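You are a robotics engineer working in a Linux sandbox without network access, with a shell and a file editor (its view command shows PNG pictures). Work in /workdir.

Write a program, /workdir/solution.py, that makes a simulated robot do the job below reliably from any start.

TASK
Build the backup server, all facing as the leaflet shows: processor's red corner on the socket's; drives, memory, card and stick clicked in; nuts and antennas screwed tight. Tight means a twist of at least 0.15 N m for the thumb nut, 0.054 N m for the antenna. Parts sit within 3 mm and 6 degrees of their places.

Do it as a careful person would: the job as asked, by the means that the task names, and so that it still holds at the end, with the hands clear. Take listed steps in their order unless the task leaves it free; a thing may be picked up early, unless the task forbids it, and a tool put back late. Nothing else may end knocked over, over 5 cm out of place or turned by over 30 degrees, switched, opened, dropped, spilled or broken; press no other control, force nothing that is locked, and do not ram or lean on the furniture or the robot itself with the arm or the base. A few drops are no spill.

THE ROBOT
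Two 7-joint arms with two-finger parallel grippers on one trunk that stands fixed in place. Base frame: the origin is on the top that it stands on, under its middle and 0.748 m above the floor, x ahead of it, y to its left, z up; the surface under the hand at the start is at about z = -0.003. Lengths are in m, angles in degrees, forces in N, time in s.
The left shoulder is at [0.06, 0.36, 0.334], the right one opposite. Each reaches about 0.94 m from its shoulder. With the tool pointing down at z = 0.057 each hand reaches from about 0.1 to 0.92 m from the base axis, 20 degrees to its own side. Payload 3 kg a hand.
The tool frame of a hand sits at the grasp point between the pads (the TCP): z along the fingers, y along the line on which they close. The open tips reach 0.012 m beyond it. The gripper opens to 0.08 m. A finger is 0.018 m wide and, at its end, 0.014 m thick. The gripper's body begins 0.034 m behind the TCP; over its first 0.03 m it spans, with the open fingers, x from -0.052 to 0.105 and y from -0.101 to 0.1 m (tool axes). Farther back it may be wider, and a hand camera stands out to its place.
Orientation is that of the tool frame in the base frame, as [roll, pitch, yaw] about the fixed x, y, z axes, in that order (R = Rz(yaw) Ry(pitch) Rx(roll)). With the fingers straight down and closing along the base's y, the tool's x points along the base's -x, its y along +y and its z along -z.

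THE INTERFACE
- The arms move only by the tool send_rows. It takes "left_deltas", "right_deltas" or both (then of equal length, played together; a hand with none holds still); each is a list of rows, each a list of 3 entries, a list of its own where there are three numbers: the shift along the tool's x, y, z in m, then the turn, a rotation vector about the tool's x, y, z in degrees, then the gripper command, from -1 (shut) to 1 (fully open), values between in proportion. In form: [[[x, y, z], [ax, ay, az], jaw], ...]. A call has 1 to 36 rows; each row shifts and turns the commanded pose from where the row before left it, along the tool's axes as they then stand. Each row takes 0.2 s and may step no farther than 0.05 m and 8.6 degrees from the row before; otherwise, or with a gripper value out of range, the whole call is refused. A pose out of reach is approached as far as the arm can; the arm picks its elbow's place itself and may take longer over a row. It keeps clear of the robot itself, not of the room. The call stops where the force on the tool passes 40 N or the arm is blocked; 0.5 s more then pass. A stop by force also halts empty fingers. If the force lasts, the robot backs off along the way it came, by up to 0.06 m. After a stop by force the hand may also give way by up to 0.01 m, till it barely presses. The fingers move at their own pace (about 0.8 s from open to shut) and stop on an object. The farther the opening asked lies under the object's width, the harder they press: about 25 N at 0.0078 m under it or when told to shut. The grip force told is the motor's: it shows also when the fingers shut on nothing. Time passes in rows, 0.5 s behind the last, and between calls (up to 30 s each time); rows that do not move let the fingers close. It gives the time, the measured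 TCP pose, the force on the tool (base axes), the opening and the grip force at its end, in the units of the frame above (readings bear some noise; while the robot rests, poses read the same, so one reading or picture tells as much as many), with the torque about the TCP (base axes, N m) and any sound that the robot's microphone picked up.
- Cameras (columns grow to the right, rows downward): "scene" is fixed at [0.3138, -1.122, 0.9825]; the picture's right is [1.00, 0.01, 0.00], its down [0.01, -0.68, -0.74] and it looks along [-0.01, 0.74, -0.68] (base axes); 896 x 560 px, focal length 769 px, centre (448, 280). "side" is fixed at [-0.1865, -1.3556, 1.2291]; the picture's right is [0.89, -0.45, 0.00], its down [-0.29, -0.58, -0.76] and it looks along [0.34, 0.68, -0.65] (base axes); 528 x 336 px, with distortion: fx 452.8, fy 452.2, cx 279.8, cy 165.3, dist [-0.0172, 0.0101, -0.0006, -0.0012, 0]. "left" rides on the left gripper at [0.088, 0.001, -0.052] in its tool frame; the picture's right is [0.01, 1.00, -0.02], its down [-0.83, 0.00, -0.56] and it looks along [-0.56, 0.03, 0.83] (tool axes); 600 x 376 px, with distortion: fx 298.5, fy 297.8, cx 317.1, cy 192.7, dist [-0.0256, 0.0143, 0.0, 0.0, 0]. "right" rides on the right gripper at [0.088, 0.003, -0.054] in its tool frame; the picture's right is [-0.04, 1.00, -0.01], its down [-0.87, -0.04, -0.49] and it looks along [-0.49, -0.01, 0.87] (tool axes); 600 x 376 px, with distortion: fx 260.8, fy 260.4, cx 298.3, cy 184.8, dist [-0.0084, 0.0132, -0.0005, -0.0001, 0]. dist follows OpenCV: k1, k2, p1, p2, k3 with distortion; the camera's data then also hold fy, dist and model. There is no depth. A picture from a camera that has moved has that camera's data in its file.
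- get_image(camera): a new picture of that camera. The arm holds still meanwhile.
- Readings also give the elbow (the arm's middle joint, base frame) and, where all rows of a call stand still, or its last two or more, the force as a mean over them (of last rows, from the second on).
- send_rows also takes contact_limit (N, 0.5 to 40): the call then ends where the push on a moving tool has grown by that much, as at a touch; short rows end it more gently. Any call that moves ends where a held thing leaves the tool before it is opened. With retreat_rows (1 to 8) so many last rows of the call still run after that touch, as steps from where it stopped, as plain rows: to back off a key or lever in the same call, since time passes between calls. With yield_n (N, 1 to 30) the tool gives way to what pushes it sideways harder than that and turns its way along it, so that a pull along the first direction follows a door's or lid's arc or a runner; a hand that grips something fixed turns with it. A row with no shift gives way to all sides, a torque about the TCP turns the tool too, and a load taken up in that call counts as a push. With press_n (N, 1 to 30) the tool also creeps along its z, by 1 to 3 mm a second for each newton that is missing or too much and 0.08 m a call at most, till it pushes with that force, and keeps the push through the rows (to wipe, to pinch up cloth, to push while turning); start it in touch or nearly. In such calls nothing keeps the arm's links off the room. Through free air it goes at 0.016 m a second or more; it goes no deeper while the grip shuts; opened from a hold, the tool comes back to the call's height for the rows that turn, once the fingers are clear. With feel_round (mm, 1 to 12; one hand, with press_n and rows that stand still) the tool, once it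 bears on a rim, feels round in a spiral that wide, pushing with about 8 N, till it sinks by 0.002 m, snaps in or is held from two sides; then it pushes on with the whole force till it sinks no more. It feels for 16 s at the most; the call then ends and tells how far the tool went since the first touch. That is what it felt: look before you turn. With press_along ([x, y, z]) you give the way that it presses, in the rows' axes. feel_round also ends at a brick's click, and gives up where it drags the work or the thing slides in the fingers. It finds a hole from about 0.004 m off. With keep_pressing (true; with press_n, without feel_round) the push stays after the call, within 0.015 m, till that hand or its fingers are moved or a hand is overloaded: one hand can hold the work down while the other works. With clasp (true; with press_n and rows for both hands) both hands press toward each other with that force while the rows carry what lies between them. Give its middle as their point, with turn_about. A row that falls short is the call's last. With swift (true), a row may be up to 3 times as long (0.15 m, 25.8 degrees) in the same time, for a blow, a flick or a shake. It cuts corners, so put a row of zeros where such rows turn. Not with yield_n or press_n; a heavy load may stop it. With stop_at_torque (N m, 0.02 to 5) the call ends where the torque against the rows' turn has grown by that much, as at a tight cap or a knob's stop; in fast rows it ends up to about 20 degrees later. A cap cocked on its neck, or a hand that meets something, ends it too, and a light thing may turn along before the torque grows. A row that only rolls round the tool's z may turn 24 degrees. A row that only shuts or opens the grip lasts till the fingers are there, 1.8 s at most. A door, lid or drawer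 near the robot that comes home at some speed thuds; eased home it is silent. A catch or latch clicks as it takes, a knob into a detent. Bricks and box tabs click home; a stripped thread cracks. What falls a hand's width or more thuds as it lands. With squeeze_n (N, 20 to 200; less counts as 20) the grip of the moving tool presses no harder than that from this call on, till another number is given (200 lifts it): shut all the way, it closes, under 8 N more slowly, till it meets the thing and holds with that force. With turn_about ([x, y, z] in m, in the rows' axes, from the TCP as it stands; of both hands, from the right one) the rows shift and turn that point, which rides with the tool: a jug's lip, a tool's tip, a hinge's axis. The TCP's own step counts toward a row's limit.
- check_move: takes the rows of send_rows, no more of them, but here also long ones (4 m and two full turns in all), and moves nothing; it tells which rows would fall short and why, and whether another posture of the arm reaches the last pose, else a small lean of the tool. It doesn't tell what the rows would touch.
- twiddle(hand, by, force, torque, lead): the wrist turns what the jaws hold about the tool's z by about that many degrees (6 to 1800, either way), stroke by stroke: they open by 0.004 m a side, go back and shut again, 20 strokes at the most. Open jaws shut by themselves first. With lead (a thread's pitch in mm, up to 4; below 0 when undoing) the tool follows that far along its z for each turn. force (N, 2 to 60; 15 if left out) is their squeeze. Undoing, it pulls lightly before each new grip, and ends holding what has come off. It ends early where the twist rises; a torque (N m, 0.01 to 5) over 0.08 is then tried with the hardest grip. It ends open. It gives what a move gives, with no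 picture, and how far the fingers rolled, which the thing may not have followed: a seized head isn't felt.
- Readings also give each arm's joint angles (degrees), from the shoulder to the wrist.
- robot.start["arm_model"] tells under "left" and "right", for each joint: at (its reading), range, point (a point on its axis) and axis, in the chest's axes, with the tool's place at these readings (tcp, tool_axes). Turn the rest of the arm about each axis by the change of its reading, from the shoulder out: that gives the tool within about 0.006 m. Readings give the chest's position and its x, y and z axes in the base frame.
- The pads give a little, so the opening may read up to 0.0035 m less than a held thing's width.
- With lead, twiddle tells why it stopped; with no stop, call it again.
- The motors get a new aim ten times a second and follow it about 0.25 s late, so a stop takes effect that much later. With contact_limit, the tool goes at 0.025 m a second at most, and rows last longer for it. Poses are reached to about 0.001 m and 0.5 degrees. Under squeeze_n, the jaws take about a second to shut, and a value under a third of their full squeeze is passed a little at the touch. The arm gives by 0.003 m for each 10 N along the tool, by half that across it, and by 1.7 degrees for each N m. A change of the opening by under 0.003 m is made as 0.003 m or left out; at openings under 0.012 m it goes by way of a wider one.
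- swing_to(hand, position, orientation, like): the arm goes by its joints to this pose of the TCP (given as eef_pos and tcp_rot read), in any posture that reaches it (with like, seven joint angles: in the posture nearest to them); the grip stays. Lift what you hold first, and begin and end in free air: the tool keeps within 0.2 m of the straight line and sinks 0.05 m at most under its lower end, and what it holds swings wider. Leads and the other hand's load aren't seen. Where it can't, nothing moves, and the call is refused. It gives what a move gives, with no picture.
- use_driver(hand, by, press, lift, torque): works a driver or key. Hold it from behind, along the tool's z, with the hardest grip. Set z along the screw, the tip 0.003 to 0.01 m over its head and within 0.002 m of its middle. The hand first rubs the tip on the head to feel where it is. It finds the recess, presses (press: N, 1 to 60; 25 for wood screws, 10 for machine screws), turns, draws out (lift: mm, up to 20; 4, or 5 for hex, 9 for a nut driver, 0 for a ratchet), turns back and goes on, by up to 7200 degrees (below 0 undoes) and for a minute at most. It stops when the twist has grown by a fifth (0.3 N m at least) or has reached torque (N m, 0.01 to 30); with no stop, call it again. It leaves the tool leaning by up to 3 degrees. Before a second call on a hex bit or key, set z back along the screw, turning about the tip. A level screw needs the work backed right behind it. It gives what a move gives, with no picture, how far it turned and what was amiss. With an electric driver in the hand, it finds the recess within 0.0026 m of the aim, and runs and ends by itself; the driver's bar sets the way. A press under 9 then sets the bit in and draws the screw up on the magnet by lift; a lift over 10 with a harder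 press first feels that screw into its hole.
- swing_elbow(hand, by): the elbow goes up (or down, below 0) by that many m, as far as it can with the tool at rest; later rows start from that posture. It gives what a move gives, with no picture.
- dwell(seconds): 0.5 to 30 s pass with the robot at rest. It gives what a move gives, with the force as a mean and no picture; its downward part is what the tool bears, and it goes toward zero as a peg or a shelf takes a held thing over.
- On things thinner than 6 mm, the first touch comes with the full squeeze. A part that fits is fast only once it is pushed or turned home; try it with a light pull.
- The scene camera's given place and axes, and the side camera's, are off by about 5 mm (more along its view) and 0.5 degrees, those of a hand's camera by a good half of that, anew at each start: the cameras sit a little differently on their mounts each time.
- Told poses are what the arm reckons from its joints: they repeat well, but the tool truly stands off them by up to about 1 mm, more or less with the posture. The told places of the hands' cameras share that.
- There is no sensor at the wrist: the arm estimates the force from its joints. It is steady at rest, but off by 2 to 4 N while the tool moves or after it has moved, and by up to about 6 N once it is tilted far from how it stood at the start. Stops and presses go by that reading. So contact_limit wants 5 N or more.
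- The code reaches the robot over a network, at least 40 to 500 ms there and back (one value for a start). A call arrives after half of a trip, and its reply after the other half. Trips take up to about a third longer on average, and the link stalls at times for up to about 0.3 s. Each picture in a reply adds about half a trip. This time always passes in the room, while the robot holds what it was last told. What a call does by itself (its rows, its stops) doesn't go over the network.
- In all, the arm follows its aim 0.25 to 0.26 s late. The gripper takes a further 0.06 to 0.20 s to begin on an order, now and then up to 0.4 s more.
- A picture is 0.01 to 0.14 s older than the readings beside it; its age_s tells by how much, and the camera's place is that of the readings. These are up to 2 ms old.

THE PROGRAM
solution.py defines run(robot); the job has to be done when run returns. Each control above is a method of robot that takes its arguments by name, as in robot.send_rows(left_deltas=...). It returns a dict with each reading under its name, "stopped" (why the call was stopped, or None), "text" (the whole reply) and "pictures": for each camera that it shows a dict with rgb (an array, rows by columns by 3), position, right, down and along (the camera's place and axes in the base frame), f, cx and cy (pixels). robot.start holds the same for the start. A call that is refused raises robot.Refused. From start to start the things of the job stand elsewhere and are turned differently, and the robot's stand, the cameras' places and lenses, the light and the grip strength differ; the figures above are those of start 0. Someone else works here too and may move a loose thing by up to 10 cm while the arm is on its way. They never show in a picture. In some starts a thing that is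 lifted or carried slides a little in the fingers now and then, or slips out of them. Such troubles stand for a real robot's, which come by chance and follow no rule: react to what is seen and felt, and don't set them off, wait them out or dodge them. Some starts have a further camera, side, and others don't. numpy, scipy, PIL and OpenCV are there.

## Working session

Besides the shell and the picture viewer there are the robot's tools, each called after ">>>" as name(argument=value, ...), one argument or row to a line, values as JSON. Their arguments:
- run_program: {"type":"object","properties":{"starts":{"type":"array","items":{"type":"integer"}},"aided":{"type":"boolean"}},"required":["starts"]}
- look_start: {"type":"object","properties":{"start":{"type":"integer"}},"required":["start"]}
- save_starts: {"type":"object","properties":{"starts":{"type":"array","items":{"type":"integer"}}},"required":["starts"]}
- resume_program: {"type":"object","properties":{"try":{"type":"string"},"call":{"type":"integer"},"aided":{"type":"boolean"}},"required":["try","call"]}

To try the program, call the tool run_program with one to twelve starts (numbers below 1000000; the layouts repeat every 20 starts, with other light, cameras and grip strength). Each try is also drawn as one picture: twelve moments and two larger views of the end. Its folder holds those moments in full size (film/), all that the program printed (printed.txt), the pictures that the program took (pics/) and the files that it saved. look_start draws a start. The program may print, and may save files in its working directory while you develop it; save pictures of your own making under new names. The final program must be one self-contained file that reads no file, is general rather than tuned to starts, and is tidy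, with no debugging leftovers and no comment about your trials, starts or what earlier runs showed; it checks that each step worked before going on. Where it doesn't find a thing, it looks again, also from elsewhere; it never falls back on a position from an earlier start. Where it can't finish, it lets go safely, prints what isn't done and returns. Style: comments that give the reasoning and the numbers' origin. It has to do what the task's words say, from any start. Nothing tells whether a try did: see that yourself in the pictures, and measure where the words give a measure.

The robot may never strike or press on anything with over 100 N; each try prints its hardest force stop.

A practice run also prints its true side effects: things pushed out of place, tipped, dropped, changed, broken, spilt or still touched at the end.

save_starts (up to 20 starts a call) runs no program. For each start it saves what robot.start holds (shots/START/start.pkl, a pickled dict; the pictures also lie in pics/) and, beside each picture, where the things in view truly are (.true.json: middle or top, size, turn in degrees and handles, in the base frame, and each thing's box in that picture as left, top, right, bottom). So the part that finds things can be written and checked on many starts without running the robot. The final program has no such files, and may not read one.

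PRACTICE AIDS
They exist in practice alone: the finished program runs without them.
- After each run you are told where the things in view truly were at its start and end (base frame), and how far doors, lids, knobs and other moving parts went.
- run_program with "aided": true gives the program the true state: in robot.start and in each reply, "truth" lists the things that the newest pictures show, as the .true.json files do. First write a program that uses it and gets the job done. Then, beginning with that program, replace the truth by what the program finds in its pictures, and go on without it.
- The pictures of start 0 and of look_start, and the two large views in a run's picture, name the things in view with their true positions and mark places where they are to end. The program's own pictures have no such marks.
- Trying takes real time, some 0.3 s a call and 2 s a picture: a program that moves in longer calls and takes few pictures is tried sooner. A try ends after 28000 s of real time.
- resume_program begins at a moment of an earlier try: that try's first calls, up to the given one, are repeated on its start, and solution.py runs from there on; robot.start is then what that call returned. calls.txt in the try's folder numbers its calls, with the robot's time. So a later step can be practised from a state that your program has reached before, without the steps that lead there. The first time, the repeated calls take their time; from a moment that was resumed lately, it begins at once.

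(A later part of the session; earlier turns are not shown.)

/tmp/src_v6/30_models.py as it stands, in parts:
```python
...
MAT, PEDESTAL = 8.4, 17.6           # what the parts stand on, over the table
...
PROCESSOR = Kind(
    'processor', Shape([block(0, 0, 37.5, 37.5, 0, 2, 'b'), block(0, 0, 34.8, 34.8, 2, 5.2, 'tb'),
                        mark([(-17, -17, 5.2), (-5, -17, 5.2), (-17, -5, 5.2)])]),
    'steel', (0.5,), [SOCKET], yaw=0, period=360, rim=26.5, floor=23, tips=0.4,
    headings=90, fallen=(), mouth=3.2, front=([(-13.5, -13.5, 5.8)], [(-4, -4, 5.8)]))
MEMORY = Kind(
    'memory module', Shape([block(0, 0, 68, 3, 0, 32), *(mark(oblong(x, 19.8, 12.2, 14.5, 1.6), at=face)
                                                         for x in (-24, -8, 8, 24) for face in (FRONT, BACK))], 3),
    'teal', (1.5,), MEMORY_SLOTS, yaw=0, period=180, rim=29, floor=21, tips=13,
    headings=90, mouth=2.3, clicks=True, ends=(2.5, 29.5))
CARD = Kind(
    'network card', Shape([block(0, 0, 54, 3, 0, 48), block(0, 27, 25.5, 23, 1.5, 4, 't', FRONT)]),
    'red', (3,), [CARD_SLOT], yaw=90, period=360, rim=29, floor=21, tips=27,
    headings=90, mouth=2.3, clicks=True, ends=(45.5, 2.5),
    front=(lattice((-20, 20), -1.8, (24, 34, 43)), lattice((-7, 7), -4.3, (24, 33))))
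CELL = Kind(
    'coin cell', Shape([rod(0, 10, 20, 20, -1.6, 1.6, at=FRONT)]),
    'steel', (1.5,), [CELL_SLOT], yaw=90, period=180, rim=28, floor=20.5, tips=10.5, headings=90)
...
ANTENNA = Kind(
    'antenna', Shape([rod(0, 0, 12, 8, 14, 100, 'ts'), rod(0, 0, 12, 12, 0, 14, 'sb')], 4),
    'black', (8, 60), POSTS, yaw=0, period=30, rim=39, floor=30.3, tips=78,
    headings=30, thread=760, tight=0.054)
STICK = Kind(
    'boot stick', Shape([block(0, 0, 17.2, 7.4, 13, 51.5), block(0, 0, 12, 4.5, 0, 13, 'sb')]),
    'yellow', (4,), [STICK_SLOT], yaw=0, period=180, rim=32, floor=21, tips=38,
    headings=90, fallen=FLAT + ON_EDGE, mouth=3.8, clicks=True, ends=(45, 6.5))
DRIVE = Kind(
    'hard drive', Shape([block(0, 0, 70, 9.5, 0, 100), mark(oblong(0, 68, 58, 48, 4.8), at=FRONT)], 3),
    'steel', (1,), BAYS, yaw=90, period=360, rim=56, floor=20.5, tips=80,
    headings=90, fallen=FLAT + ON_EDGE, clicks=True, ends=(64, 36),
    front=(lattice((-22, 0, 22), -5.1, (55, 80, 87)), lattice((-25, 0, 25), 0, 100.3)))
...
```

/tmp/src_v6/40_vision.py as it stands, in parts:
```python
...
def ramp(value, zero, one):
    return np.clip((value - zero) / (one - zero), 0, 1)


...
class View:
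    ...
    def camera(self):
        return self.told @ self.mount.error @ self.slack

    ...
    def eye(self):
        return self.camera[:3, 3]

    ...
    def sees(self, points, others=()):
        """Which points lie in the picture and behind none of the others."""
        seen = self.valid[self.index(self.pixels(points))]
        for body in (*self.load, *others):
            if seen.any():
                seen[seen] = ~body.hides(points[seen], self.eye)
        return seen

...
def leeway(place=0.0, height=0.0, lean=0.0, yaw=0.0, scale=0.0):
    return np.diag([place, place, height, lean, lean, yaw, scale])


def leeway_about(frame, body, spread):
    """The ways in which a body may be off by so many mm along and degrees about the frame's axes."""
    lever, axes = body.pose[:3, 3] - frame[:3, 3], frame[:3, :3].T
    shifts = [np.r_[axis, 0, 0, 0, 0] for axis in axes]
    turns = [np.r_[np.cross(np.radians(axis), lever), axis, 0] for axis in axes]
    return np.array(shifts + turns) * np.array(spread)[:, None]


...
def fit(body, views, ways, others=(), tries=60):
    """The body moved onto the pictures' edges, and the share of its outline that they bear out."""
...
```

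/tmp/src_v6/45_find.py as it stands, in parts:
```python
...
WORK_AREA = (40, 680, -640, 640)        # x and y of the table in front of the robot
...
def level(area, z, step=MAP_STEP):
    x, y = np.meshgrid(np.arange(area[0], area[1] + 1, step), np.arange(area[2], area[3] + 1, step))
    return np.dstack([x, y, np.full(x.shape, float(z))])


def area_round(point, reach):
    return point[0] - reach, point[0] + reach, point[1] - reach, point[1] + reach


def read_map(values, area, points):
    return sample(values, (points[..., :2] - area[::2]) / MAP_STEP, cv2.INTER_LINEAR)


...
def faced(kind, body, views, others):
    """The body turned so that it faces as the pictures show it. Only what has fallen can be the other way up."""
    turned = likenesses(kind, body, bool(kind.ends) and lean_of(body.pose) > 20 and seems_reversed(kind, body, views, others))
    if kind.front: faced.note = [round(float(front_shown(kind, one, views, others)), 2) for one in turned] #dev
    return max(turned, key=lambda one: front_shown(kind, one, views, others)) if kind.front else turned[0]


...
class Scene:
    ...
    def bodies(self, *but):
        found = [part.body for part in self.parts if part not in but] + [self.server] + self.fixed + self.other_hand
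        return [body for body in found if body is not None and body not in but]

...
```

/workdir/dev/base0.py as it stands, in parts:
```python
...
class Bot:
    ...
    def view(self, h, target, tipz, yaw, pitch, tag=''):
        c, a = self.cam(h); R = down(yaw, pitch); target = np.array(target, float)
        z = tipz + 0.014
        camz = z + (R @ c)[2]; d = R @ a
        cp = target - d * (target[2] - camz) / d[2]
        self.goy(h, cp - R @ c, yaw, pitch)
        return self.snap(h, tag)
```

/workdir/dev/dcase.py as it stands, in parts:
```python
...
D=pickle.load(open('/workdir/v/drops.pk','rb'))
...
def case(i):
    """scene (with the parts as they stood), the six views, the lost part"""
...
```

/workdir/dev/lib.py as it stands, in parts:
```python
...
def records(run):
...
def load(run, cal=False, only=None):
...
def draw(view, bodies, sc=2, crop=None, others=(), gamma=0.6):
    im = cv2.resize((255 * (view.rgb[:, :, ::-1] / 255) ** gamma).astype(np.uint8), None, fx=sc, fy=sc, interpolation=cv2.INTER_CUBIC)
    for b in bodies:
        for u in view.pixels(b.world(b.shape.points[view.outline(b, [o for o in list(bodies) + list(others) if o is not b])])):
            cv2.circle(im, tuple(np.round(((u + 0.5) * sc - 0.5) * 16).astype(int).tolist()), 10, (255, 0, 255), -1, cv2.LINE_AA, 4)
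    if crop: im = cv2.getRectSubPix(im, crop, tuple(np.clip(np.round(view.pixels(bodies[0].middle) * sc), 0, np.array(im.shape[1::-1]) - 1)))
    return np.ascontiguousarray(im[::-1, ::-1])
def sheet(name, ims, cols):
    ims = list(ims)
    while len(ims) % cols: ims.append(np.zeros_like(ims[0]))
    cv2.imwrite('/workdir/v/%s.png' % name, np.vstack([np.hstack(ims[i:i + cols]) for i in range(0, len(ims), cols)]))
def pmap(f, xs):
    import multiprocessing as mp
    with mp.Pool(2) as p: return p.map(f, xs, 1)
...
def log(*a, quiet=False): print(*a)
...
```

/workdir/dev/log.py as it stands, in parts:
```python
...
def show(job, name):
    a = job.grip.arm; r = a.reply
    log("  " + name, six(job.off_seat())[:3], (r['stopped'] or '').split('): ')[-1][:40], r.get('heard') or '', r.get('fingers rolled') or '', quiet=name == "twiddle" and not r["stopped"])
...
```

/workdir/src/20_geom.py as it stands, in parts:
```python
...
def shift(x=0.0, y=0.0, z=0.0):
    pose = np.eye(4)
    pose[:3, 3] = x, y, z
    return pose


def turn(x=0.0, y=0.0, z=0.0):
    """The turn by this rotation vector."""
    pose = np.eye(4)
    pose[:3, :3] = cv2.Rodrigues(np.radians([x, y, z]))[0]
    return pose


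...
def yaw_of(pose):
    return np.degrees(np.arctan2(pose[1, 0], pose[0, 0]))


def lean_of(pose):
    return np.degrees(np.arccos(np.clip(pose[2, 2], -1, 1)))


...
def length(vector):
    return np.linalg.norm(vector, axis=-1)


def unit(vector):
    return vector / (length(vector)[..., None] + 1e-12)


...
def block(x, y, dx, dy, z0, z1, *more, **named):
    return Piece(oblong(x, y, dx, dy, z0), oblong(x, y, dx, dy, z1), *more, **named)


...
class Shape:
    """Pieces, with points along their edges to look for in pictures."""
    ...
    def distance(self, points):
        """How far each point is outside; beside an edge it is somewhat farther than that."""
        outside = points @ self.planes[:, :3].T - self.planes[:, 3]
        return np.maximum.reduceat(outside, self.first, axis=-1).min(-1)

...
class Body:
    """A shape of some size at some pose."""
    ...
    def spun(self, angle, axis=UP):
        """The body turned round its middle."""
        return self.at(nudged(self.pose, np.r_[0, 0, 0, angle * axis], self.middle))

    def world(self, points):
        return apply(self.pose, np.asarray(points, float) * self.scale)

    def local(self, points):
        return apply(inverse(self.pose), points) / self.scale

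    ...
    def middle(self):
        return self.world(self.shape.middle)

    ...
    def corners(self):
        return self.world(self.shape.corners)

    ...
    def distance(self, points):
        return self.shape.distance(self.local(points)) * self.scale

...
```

View /workdir/v/a.png

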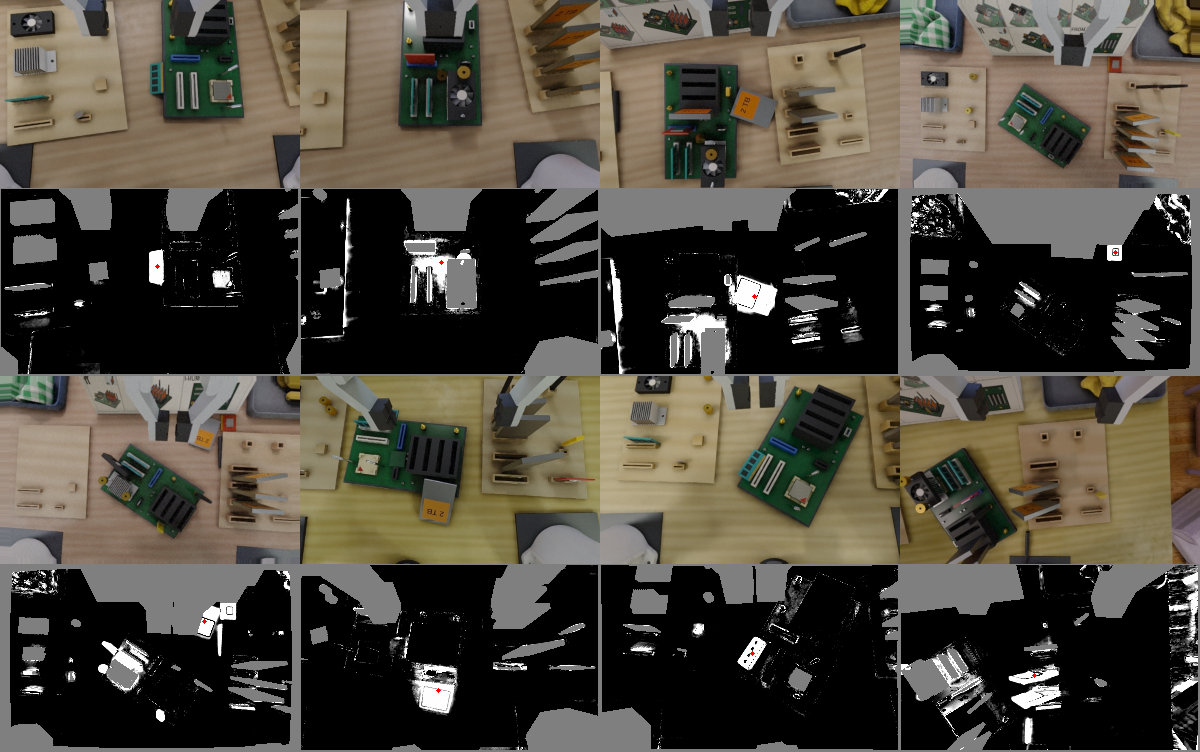

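```bash
cd /workdir && cat > dev/fal.py <<'EOF'
class Backdrop:
    """For every second pixel of a picture: its colour, and the point of table or server that it should show."""

    def __init__(self, view, server, others):
        self.view, self.server = view, server
        self.colour = cv2.blur(view.rgb, (3, 3))[::2, ::2] / np.float32(view.mount.white)
        size = self.colour.shape[:2]
        pixels = 2.0 * np.indices(size)[::-1].reshape(2, -1).T
        rays = unit(np.c_[(pixels - view.centre) / view.focal, np.ones(len(pixels))]) @ view.camera[:3, :3].T
        reach = (server.pose[2, 3] + MAT / 2 - view.eye[2]) / np.minimum(rays[:, 2], -0.05)
        known, ground, share = view.valid[::2, ::2].flatten(), view.eye + reach[:, None] * rays, np.zeros(len(rays))
        for body in (server, *others):
            near = length(np.cross(rays, body.middle - view.eye)) < body.shape.radius * body.scale
            cover = body.shape.cover(body.local(ground[near]), body.local(view.eye))
            known[near] &= (cover <= share[near]) | (body is server)
            share[near] = np.maximum(share[near], cover)
        self.points = np.float32(ground + share[:, None] * (view.eye - ground)).reshape(*size, 3)
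        self.known = cv2.erode(np.uint8(known.reshape(size)), np.ones((3, 3))) > 0
        self.on_server = share.reshape(size) > 0

    def index(self, points):
        rows, columns = self.view.index(self.view.pixels(points))
        return rows // 2, columns // 2

    def compare(self, firsts):
        """For each pixel: 1 if none of the first pictures has its colour there, -1 if one has, 0 if none tells."""
        points, colour = self.points[self.known], self.colour[self.known]
        points = np.where(self.on_server[self.known, None], firsts[0].server.world(self.server.local(points)), points)
        least = np.full(len(points), np.inf)
        for first in firsts:
            at = first.index(points)
            seen = np.flatnonzero(first.known[at] & (length(first.points[at] - points) < 8))
            now, then = colour[seen], first.colour[at][seen]
            shade = np.clip(now.sum(1) / (then.sum(1) + 1e-3), SH, 1)
            change = np.log((now + 0.1) / (shade[:, None] * then + 0.1))
            light = change.mean(1)
            least[seen] = np.minimum(least[seen], np.hypot(length(change - light[:, None]) / CH, light / LI) + SP * (1 - shade))
        self.news = np.zeros(self.known.shape, np.float32)
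        self.news[self.known] = np.isfinite(least) * (2 * ramp(least, 0.5, 1.5) - 1)
        rgb = self.view.rgb
        slope = np.hypot(*(length(cv2.Sobel(rgb, -1, *way)) for way in ((1, 0), (0, 1)))) / (8 * (3 + 0.06 * rgb.mean(2)))
        edges = cv2.GaussianBlur(slope ** 2 / (slope ** 2 + 1), (0, 0), 1)
        self.edges = (edges - 0.7 * cv2.GaussianBlur(edges, (0, 0), 5))[::2, ::2] * cv2.dilate(self.news.clip(0, 1), np.ones((3, 3)))


def news_at(backdrops, points):
    """How new the pictures find the points, and how much like a new edge: rows of -1 to 1."""
    total, count = 0, 1
    for one in backdrops:
        at = one.index(points)
        seen = one.known[at] & (points[..., 2] > one.points[at][..., 2] - 6)
        total, count = total + seen * np.array([one.news[at], one.edges[at]]), count + seen
    return total / count


def tumble(body, backdrops, others, table):
    """Poses of the body near its place in which it fills what is new, with its edges on new edges."""
    shape, random = body.shape, np.random.default_rng(0)
    step = max(1.5, shape.radius / 25)
    half = int(1.7 * shape.radius / step) + 4
    grid = body.middle + step * (np.indices((2 * half + 1,) * 3).reshape(3, -1).T - half)
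    values = np.float32(news_at(backdrops, grid))
    new = np.flatnonzero(values[0] > -0.3)
    for other in others:
        near = new[length(grid[new] - other.middle) < other.shape.radius * other.scale]
        values[:, near[other.distance(grid[near]) < -1.5]] = -1
    values[:, grid[:, 2] < table - 1.5] = -1
    inner = random.uniform(shape.low, shape.high, (400, 3))
    points = [np.float32((some - shape.middle) * body.scale / step).T
              for some in (inner[shape.distance(inner) < 0.5][:80], random.permutation(shape.points)[:120])]

    def worth(turns, places):
        cells = (np.int32(np.float32(turns) @ some + np.float32(places[..., None] + half + 0.5)).clip(0, 2 * half) for some in points)
        return sum(weight * value.reshape((2 * half + 1,) * 3)[at[:, 0], at[:, 1], at[:, 2]].mean(1)
                   for weight, value, at in zip((1, EW), values, cells))

    turns = Rotation.random(6000, 0).as_matrix()
    places = random.normal(size=(len(turns), 3)) * 0.2 * shape.radius / step
    merits = worth(turns, places)
    for count, size in zip(np.geomspace(6000, 300, 70), np.geomspace(0.25, 0.025, 70)):
        kept = np.argsort(-merits)[:int(count)]
        turns, places, merits = turns[kept], places[kept], merits[kept]
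        steps = size * random.normal(size=(2, len(kept), 3)) * (random.random((2, len(kept), 3)) < 0.5)
        tried = turns @ Rotation.from_rotvec(1.5 * steps[0]).as_matrix(), places + steps[1] * shape.radius / step
        merit = worth(*tried)
        better = merit > merits
        turns[better], places[better], merits[better] = tried[0][better], tried[1][better], merit[better]
    found = []
    for number in np.argsort(-merits):
        pose = shift(*body.middle + step * places[number])
        pose[:3, :3] = turns[number]
        one = body.at(pose @ shift(*-shape.middle * body.scale))
        if len(found) < 8 and all(other.distance(one.corners).max() > 2 * step for other in found):
            one.note = merits[number]; found.append(one)
    return found


def silhouette_news(body, backdrops):
    """The area in mm2 (mean of the pictures) by which the body covers more of what is new than of what is not, and its share"""
    total = area = 0
    for one in backdrops:
        mask = np.zeros(one.news.shape, np.uint8)
        cv2.fillConvexPoly(mask, cv2.convexHull(np.int32(8 * one.view.pixels(body.corners).clip(-5e3, 5e3))), 1, shift=4)
        mask = (mask > 0) & one.known & (one.points[..., 2] < body.corners[:, 2].max())
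        size = (2 * length(body.middle - one.view.eye) / one.view.focal[0]) ** 2 / len(backdrops)
        total, area = total + size * one.news[mask].sum(), area + size * mask.sum()
    return total, total / (area + 1)


def new_places(scene, kind, backdrops, area, count):
    grid = np.array([level(area, scene.table + z, 6) for z in range(3, 140, 6)])
    new = np.float32(news_at(backdrops, grid)[0].clip(0) ** 2) * np.maximum(read_map(scene.ground, WORK_AREA, grid[0]), 0.5)
    new = gaussian_filter(new, kind.shape.radius / 18)
    peaks = np.argwhere((new == maximum_filter(new, 5)) & (new > 0.002))
    return [grid[tuple(peak)] for peak in sorted(peaks, key=lambda peak: -new[tuple(peak)])[:count]]
from scipy.ndimage import gaussian_filter, maximum_filter
CH, LI, SH, SP, EW = 0.12, 0.5, 0.4, 0.5, 3
EOF
cat > /tmp/ns.py <<'EOF'
exec(open('/workdir/dev/lib.py').read()); exec(open('/workdir/dev/dcase.py').read()); exec(open('/workdir/dev/fal.py').read())
def one(i):
    sc,now,part=case(i); d=D[i]; P=np.array(d['true']['centre'])*1e3; k=part.kind
    for p in sc.parts:
        if p.body and p.seat is None and not any(t['name']==p.kind.name and length(np.array(t['centre'])*1e3-p.body.middle)<8 for t in d['T']) and sum(v.sees(p.body.middle[None])[0] for v in now)>3 and p.kind is not ANTENNA: p.body=None
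    firsts=[Backdrop(v,sc.first_server,sc.first_found+sc.fixed) for v in sc.first_views]; t=time.time()
    B=[Backdrop(v,sc.server,sc.bodies(sc.server)) for v in now]
    for b in B: b.compare(firsts)
    out=[]; known=sc.bodies(); pl=new_places(sc,k,B,area_round(d['P'],240),6); rank=int(np.argmin([length(p-P) for p in pl])); t1=time.time()
    for p in pl[rank:rank+1]:
        for b in tumble(Body(k.shape,shift(*p-k.shape.middle*sc.server.scale),sc.server.scale),B,known,sc.table):
            b2=faced(k,b,now,known); f,s=fit(b2,now,leeway_about(shift(*b2.middle),b2,(1.5,1.5,2.5,*[100/k.shape.radius]*3)),known,100); out.append((f,s,*silhouette_news(f,B),b.note))
    m=max(o[2] for o in out); out.sort(key=lambda o:-(o[1]+.5*o[2]/max(m,1))); f=out[0][0]
    print(i,k.name[-5:],'rank',rank,round(length(pl[rank]-P)),'t',d['true']['tilt'],'|',*['e%.0f t%d %.2f a%d %.1f |'%(length(o[0].middle-P),lean_of(o[0].pose),*o[1:4]) for o in out[:3]],'%ds %ds'%(t1-t,time.time()-t1),flush=True)
    v=min(now,key=lambda v:length((v.pixels(P)-v.centre)/[1.5,1])+300*(not v.sees(P[None])[0]))
    return draw(v,[f],2,(180,180),known)
sheet('a',pmap(one,list(map(int,sys.argv[1:]))),8)
EOF
python3 /tmp/ns.py 1 6 7 14 17 30 32 36 38 39 41 47 49 58 60 68 69 72 74 77 79 89 | sort -n
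```

```text
1 essor rank 1 10 t 0 | e14 t89 0.15 a47 0.1 | e11 t100 0.16 a45 0.1 | e12 t94 0.20 a30 0.0 | 1s 1s
6 odule rank 0 16 t 69 | e0 t64 0.78 a2244 0.9 | e0 t63 0.77 a2239 0.9 | e1 t57 0.68 a2207 0.9 | 1s 1s
7 odule rank 0 7 t 121 | e1 t121 0.78 a2186 0.9 | e1 t121 0.78 a2186 0.9 | e1 t121 0.78 a2186 0.9 | 1s 2s
14 b nut rank 0 5 t 45 | e1 t45 0.57 a491 1.0 | e1 t45 0.57 a488 1.0 | e2 t57 0.36 a459 0.9 | 1s 0s
17 drive rank 0 16 t 85 | e1 t85 0.66 a7109 0.8 | e1 t85 0.66 a7110 0.8 | e1 t85 0.66 a7109 0.8 | 1s 2s
30  card rank 0 14 t 90 | e5 t91 0.67 a1505 0.7 | e5 t91 0.67 a1504 0.7 | e5 t91 0.67 a1504 0.7 | 1s 1s
32 g fan rank 0 22 t 90 | e1 t89 0.65 a748 0.4 | e1 t89 0.65 a749 0.4 | e1 t89 0.65 a750 0.4 | 1s 1s
36 drive rank 0 9 t 90 | e22 t62 0.38 a1982 0.6 | e45 t48 0.24 a1528 0.7 | e49 t50 0.20 a1530 0.8 | 1s 1s
38 essor rank 5 155 t 176 | e162 t57 0.52 a-13 -0.7 | e161 t67 0.22 a-15 -0.7 | e160 t71 0.36 a-16 -0.7 | 1s 0s
39 odule rank 0 6 t 90 | e1 t94 0.84 a2397 0.8 | e1 t94 0.84 a2396 0.8 | e1 t94 0.84 a2396 0.8 | 1s 1s
41 drive rank 0 27 t 113 | e7 t120 0.41 a2680 0.3 | e5 t121 0.39 a2748 0.3 | e14 t126 0.33 a2685 0.4 | 1s 1s
47 drive rank 0 27 t 47 | e0 t46 0.69 a6634 0.8 | e0 t46 0.69 a6632 0.8 | e0 t46 0.69 a6632 0.8 | 1s 1s
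49 odule rank 0 8 t 90 | e0 t89 0.80 a2363 0.8 | e0 t89 0.80 a2362 0.8 | e0 t92 0.79 a2375 0.8 | 1s 2s
58 drive rank 0 59 t 31 | e6 t156 0.39 a4876 0.8 | e13 t22 0.33 a4810 0.9 | e22 t16 0.30 a3093 0.8 | 1s 1s
60 drive rank 2 52 t 14 | e0 t13 0.70 a1574 0.4 | e0 t13 0.70 a1575 0.4 | e0 t166 0.51 a1563 0.4 | 1s 1s
68 drive rank 2 25 t 51 | e53 t32 0.33 a1630 0.5 | e54 t133 0.37 a1477 0.4 | e52 t1 0.36 a1459 0.5 | 1s 1s
69 drive rank 0 17 t 93 | e1 t93 0.68 a8326 0.9 | e1 t93 0.68 a8326 0.9 | e1 t93 0.68 a8327 0.9 | 1s 2s
72 odule rank 1 24 t 90 | e49 t142 0.23 a448 0.6 | e45 t113 0.23 a334 0.5 | e46 t48 0.22 a331 0.5 | 1s 1s
74  card rank 0 16 t 90 | e1 t90 0.67 a2273 1.0 | e1 t90 0.66 a2274 1.0 | e1 t90 0.66 a2274 1.0 | 1s 1s
77 tenna rank 2 6 t 85 | e1 t84 0.36 a617 0.5 | e1 t84 0.36 a617 0.5 | e1 t84 0.36 a618 0.5 | 1s 2s
79 essor rank 0 7 t 171 | e1 t170 0.72 a1036 0.7 | e3 t12 0.40 a1007 0.6 | e3 t12 0.40 a1010 0.7 | 1s 1s
89 drive rank 0 30 t 6 | e37 t9 0.23 a515 0.3 | e40 t5 0.24 a473 0.2 | e52 t5 0.19 a475 0.3 | 1s 1s
```

```bash
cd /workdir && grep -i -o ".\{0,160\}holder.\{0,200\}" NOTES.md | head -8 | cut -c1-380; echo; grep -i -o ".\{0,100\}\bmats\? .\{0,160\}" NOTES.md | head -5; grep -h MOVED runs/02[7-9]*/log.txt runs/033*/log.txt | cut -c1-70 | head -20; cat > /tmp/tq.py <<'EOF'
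exec(open('/workdir/dev/lib.py').read())
import re
for run in sorted(glob.glob('/workdir/runs/035*')):
    ns=[int(l.split()[0]) for l in open(run+'/log.txt',errors='replace') if 'get round' in l and 'GIVEN' not in l]
    if not ns: continue
    R=[r for r in records(run) if isinstance(r[2],dict)]
    for n in ns[:5]:
        h='left' if 'left_deltas' in R[n][1] else 'right'; r=R[n][2]; q=[x[2] for x in R[:n] if h+'_force' in x[2]][-1]; M=Rotation.from_euler('xyz',r[h+'_tcp_rot'],degrees=True).as_matrix()
        F=(np.array(r[h+'_force'])-q[h+'_force'])@M; T=(np.array(r[h+'_ft_torque'])-q[h+'_ft_torque'])@M
        print(run[-3:],n,'F',F.round(1),'T',T.round(2),'y',round(1e3*T[0]/F[2]) if abs(F[2])>.5 else '','open',r[h+'_gripper_width']*1e3)
EOF
python3 /tmp/tq.py
```

```text
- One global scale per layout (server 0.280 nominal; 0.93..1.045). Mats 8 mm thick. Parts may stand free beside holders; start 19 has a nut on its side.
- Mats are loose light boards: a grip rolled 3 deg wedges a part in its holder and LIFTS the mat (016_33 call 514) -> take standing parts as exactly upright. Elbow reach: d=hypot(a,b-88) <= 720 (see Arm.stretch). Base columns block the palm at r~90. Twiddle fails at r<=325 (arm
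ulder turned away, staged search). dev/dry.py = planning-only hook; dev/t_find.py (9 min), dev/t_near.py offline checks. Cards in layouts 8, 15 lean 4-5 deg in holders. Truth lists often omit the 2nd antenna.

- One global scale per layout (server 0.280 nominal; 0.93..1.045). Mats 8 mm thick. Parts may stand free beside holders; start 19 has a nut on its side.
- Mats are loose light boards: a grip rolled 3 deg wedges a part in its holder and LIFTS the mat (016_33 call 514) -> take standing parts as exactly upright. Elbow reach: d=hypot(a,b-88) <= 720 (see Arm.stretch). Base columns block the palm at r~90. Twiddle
476   MOVED coin cell [-105.    90.3   -8.5] y-81 t76
270   MOVED processor [-182.6  353.3    5.4] y-2 t0
357   MOVED processor [330.2 191.1   8.2] y-90 t0
1223   MOVED memory module [ -0.6  26.8 -16. ] y3 t90
1565   MOVED memory module [-7.7 26.4 -8. ] y1 t90
185   MOVED memory module [ -0.9  -0.2 -17. ] y0 t0
614   MOVED thumb nut [  0.8 -39.6  -0.7] y0 t0
120 595 F [ 1.2 -0.1  1. ] T [-0.07 -0.19 -0.05] y -74 open 32.599999999999994
120 617 F [-0.4 -0.1 -0.2] T [ 0.03  0.06 -0.04] y  open 32.5
120 631 F [ 0.6 -0.7 -1.4] T [-0.07 -0.16 -0.01] y 50 open 32.5
120 651 F [-0.7 -0.4 -1.3] T [-0.16  0.2  -0.14] y 119 open 32.9
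120 693 F [-1.4  0.6 -1.5] T [0.06 0.04 0.05] y -40 open 33.0
122 343 F [0.2 1.1 0. ] T [ 0.08 -0.07  0.16] y  open 64.3
124 229 F [ 0.6 -0.6 -2.4] T [ 0.    0.01 -0.05] y 0 open 74.89999999999999
124 1423 F [-0.4  0.2 -0.7] T [ 0.11  0.01 -0.11] y -153 open 77.0
124 1437 F [-1.5 -0.5  0.9] T [-0.04 -0.03 -0.07] y -44 open 76.89999999999999
124 1451 F [-0.4  1.  -0.5] T [-0.    0.02  0.04] y 8 open 76.89999999999999
124 1465 F [-1.   1.1 -0. ] T [0.1  0.15 0.15] y  open 76.8
127 464 F [ 7.   1.5 -9.4] T [ 0.15 -0.26  0.05] y -16 open 76.8
127 558 F [ 0.3 -0.5 -0.3] T [ 0.03 -0.01  0.01] y  open 79.9
127 977 F [0.3 1.5 0.6] T [ 0.16 -0.01  0.01] y 283 open 68.0
130 309 F [-1.3 -0.6 -1.7] T [-0.07  0.13 -0.03] y 39 open 39.800000000000004
137 805 F [ 0.9 -0.3 -1.3] T [ 0.03 -0.31 -0.01] y -23 open 59.8
137 822 F [ 0.2 -1.1  0.1] T [-0.13 -0.01  0.03] y  open 59.8
137 839 F [  4.5   1.5 -11.7] T [-0.17  0.07 -0.12] y 14 open 60.199999999999996
137 856 F [ 0.5 -0.5 -3.2] T [-0.28 -0.18  0.  ] y 86 open 59.8
```

```bash
cd /workdir && cat > /tmp/hd.py <<'EOF'
exec(open('/workdir/dev/lib.py').read()); exec(open('/workdir/dev/dcase.py').read())
def one(i):
    sc,now,part=case(i); out=[]
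    views,_,_=load(D[i]['run'],cal=True,only=range(100,1500))
    for k in (PROCESSOR,MEMORY,CARD,CELL,ANTENNA,STICK,DRIVE):
        b=[b for b in sc.first_found if b.shape is k.shape][0]; V=sorted([v for v in views if v.sees(b.pose[None,:3,3])[0] and length(v.eye-b.pose[:3,3])>120],key=lambda v:length(v.eye-b.pose[:3,3]))[:5]; r=[]
        for m,h in itertools.product((-4,-5,-3) if k is PROCESSOR else (4,5.5,7),range(6,28,2)):
            H=Body(Shape([block(0,0,*(2*k.shape.high[:2]+2*m),0,h)]),shift(*b.pose[:2,3],sc.table+MAT*b.scale)@turn(z=yaw_of(b.pose)),b.scale)
            r.append((round(max(fit(H.spun(a),V,leeway(1,.2,0,8 if k is ANTENNA else 1),[b],8)[1] for a in ((0,30,60) if k is ANTENNA else (0,))),2),m,h))
        out.append('%s %s z%.0f'%(k.name[-5:],' '.join('%.2f m%g h%d'%x for x in sorted(r)[:-3:-1]),b.bottom-sc.table))
    return ' | '.join(out)
for i in (17,49): print(one(i))
EOF
time python3 /tmp/hd.py
```

```text
essor 0.13 m-5 h16 0.13 m-5 h14 z18 | odule 0.21 m4 h10 0.20 m4 h16 z9 |  card 0.44 m4 h10 0.43 m4 h12 z9 |  cell 0.12 m5.5 h26 0.11 m7 h18 z9 | tenna 0.42 m4 h20 0.40 m4 h18 z7 | stick 0.19 m4 h18 0.17 m5.5 h18 z9 | drive 0.46 m4 h20 0.45 m4 h18 z9
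essor 0.18 m-4 h6 0.17 m-4 h12 z18 | odule 0.26 m4 h6 0.24 m4 h24 z9 |  card 0.52 m4 h12 0.43 m4 h10 z9 |  cell 0.23 m4 h8 0.21 m5.5 h8 z8 | tenna 0.14 m4 h10 0.13 m4 h16 z9 | stick 0.12 m4 h14 0.12 m4 h12 z9 | drive 0.26 m4 h16 0.24 m5.5 h18 z9
real	0m25.656s
user	0m24.087s
sys	0m0.925s
```

```bash
cd /workdir && awk '/^    def |^def |^class /{p=/def follow|def move|def lean_on|def rise|def call|def reaches/} p' src/50_arm.py | grep -v '^\s*$'; cat dev/rec.py | head -30
```

```text
    def call(self, control, **arguments):
        """Use a control. Gives the reason if it was stopped."""
        try:
            self.reply = getattr(self.robot, control)(**arguments)
        except self.robot.Refused as refusal:
            raise Trouble(str(refusal)) from refusal
        self.heard += str(self.reply.get('heard') or '')
        if control != 'send_rows' or self.reply['stopped']:
            self.aim, self.trust = self.pose, 0
        if self.reply['stopped'] and 'asked' not in self.reply['stopped'] or self.reply.get('heard') and 'snap' not in self.reply['heard']: log('  STOP', str(self.reply['stopped'])[:110], self.reply.get('heard'), self.pose[:3, 3].round()) #dev
        return self.reply['stopped']
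    def follow(self, poses, step=ROW_SHIFT, free=True, **options):
        """Go through the poses on straight lines. Gives the reason if the arm was stopped."""
        poses = [pose for a, b in zip([self.aim] + poses, poses) for pose in line(a, b, step)]
        for first in range(0, len(poses), ROWS_A_CALL):
            if first and (apart(self.aim, poses[first - 1]) > (4, 0.5)).any():
                return 'the hand fell short'
            rows, aim = self.rows(poses[first:first + ROWS_A_CALL], self.aim)
            stopped = self.call('send_rows', **{self.name + '_deltas': rows}, **options)
            if stopped:
                return stopped
            self.aim = aim
            if free:
                self.correct_aim()
        return None
    def move(self, poses, step=ROW_SHIFT):
        """Go through free air, and make sure of the arrival."""
        for way in (poses, poses[-1:]):
            stopped = self.follow(way, step)
            off = apart(self.pose, poses[-1]).max()
            if stopped or off > 15:
                break
            if off < 2.5:
                return
        raise Trouble(stopped or 'the hand fell short')
    def rise(self, height):
        """Go straight up; leaning outwards and at last by the joints, if the arm is in its own way."""
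        above = shift(z=height) @ self.aim
        for pose in (above, self.eased(above)):
            self.follow([pose], 6)
            if apart(self.pose, pose).max() < 15:
                return
        self.swing(pose, self.joints)
    def lean_on(self, pose):
        """Aim at a pose beyond a touch: the arm gives like a spring."""
        stopped = self.follow([pose, pose], 2, free=False)
        if stopped:
            raise Trouble(stopped)
    def reaches(self, poses):
        """Whether the arm can go through the poses from where it is."""
        picked = [poses[i] for i in sorted(set(np.linspace(len(poses) - 1, 0, ROWS_A_CALL).round().astype(int)))]
        try:
            reply = self.robot.check_move(**{self.name + '_deltas': self.rows(picked, self.aim)[0]})
        except self.robot.Refused:
            return False
        return 'fall short' not in reply['text']

import pickle as _pk, time as _time
class Recorder:
    def __init__(self, robot):
        self._r = robot; self.Refused = robot.Refused; self.start = robot.start; self._f = open('rec.pk', 'wb'); self.n = 0; self.t = 0; self.truth = robot.start.get('truth')
        self._save('start', {}, robot.start)
    def _save(self, name, kw, rep):
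        if isinstance(rep, dict): rep = {**rep, 'pictures': {c: {k: v for k, v in p.items() if k != 'rgb'} for c, p in rep.get('pictures', {}).items()}}
        _pk.dump((name, kw, rep), self._f); self._f.flush()
    def __getattr__(self, name):
        def f(**kw):
            try: rep = getattr(self._r, name)(**kw)
            except self._r.Refused as e:
                self._save(name, kw, 'REFUSED ' + str(e)); raise
            self._save(name, kw, rep); self.n += 1; self.t = rep.get('time', self.t)
            if rep.get('truth'): self.truth = rep['truth']
            return rep
        return f
```

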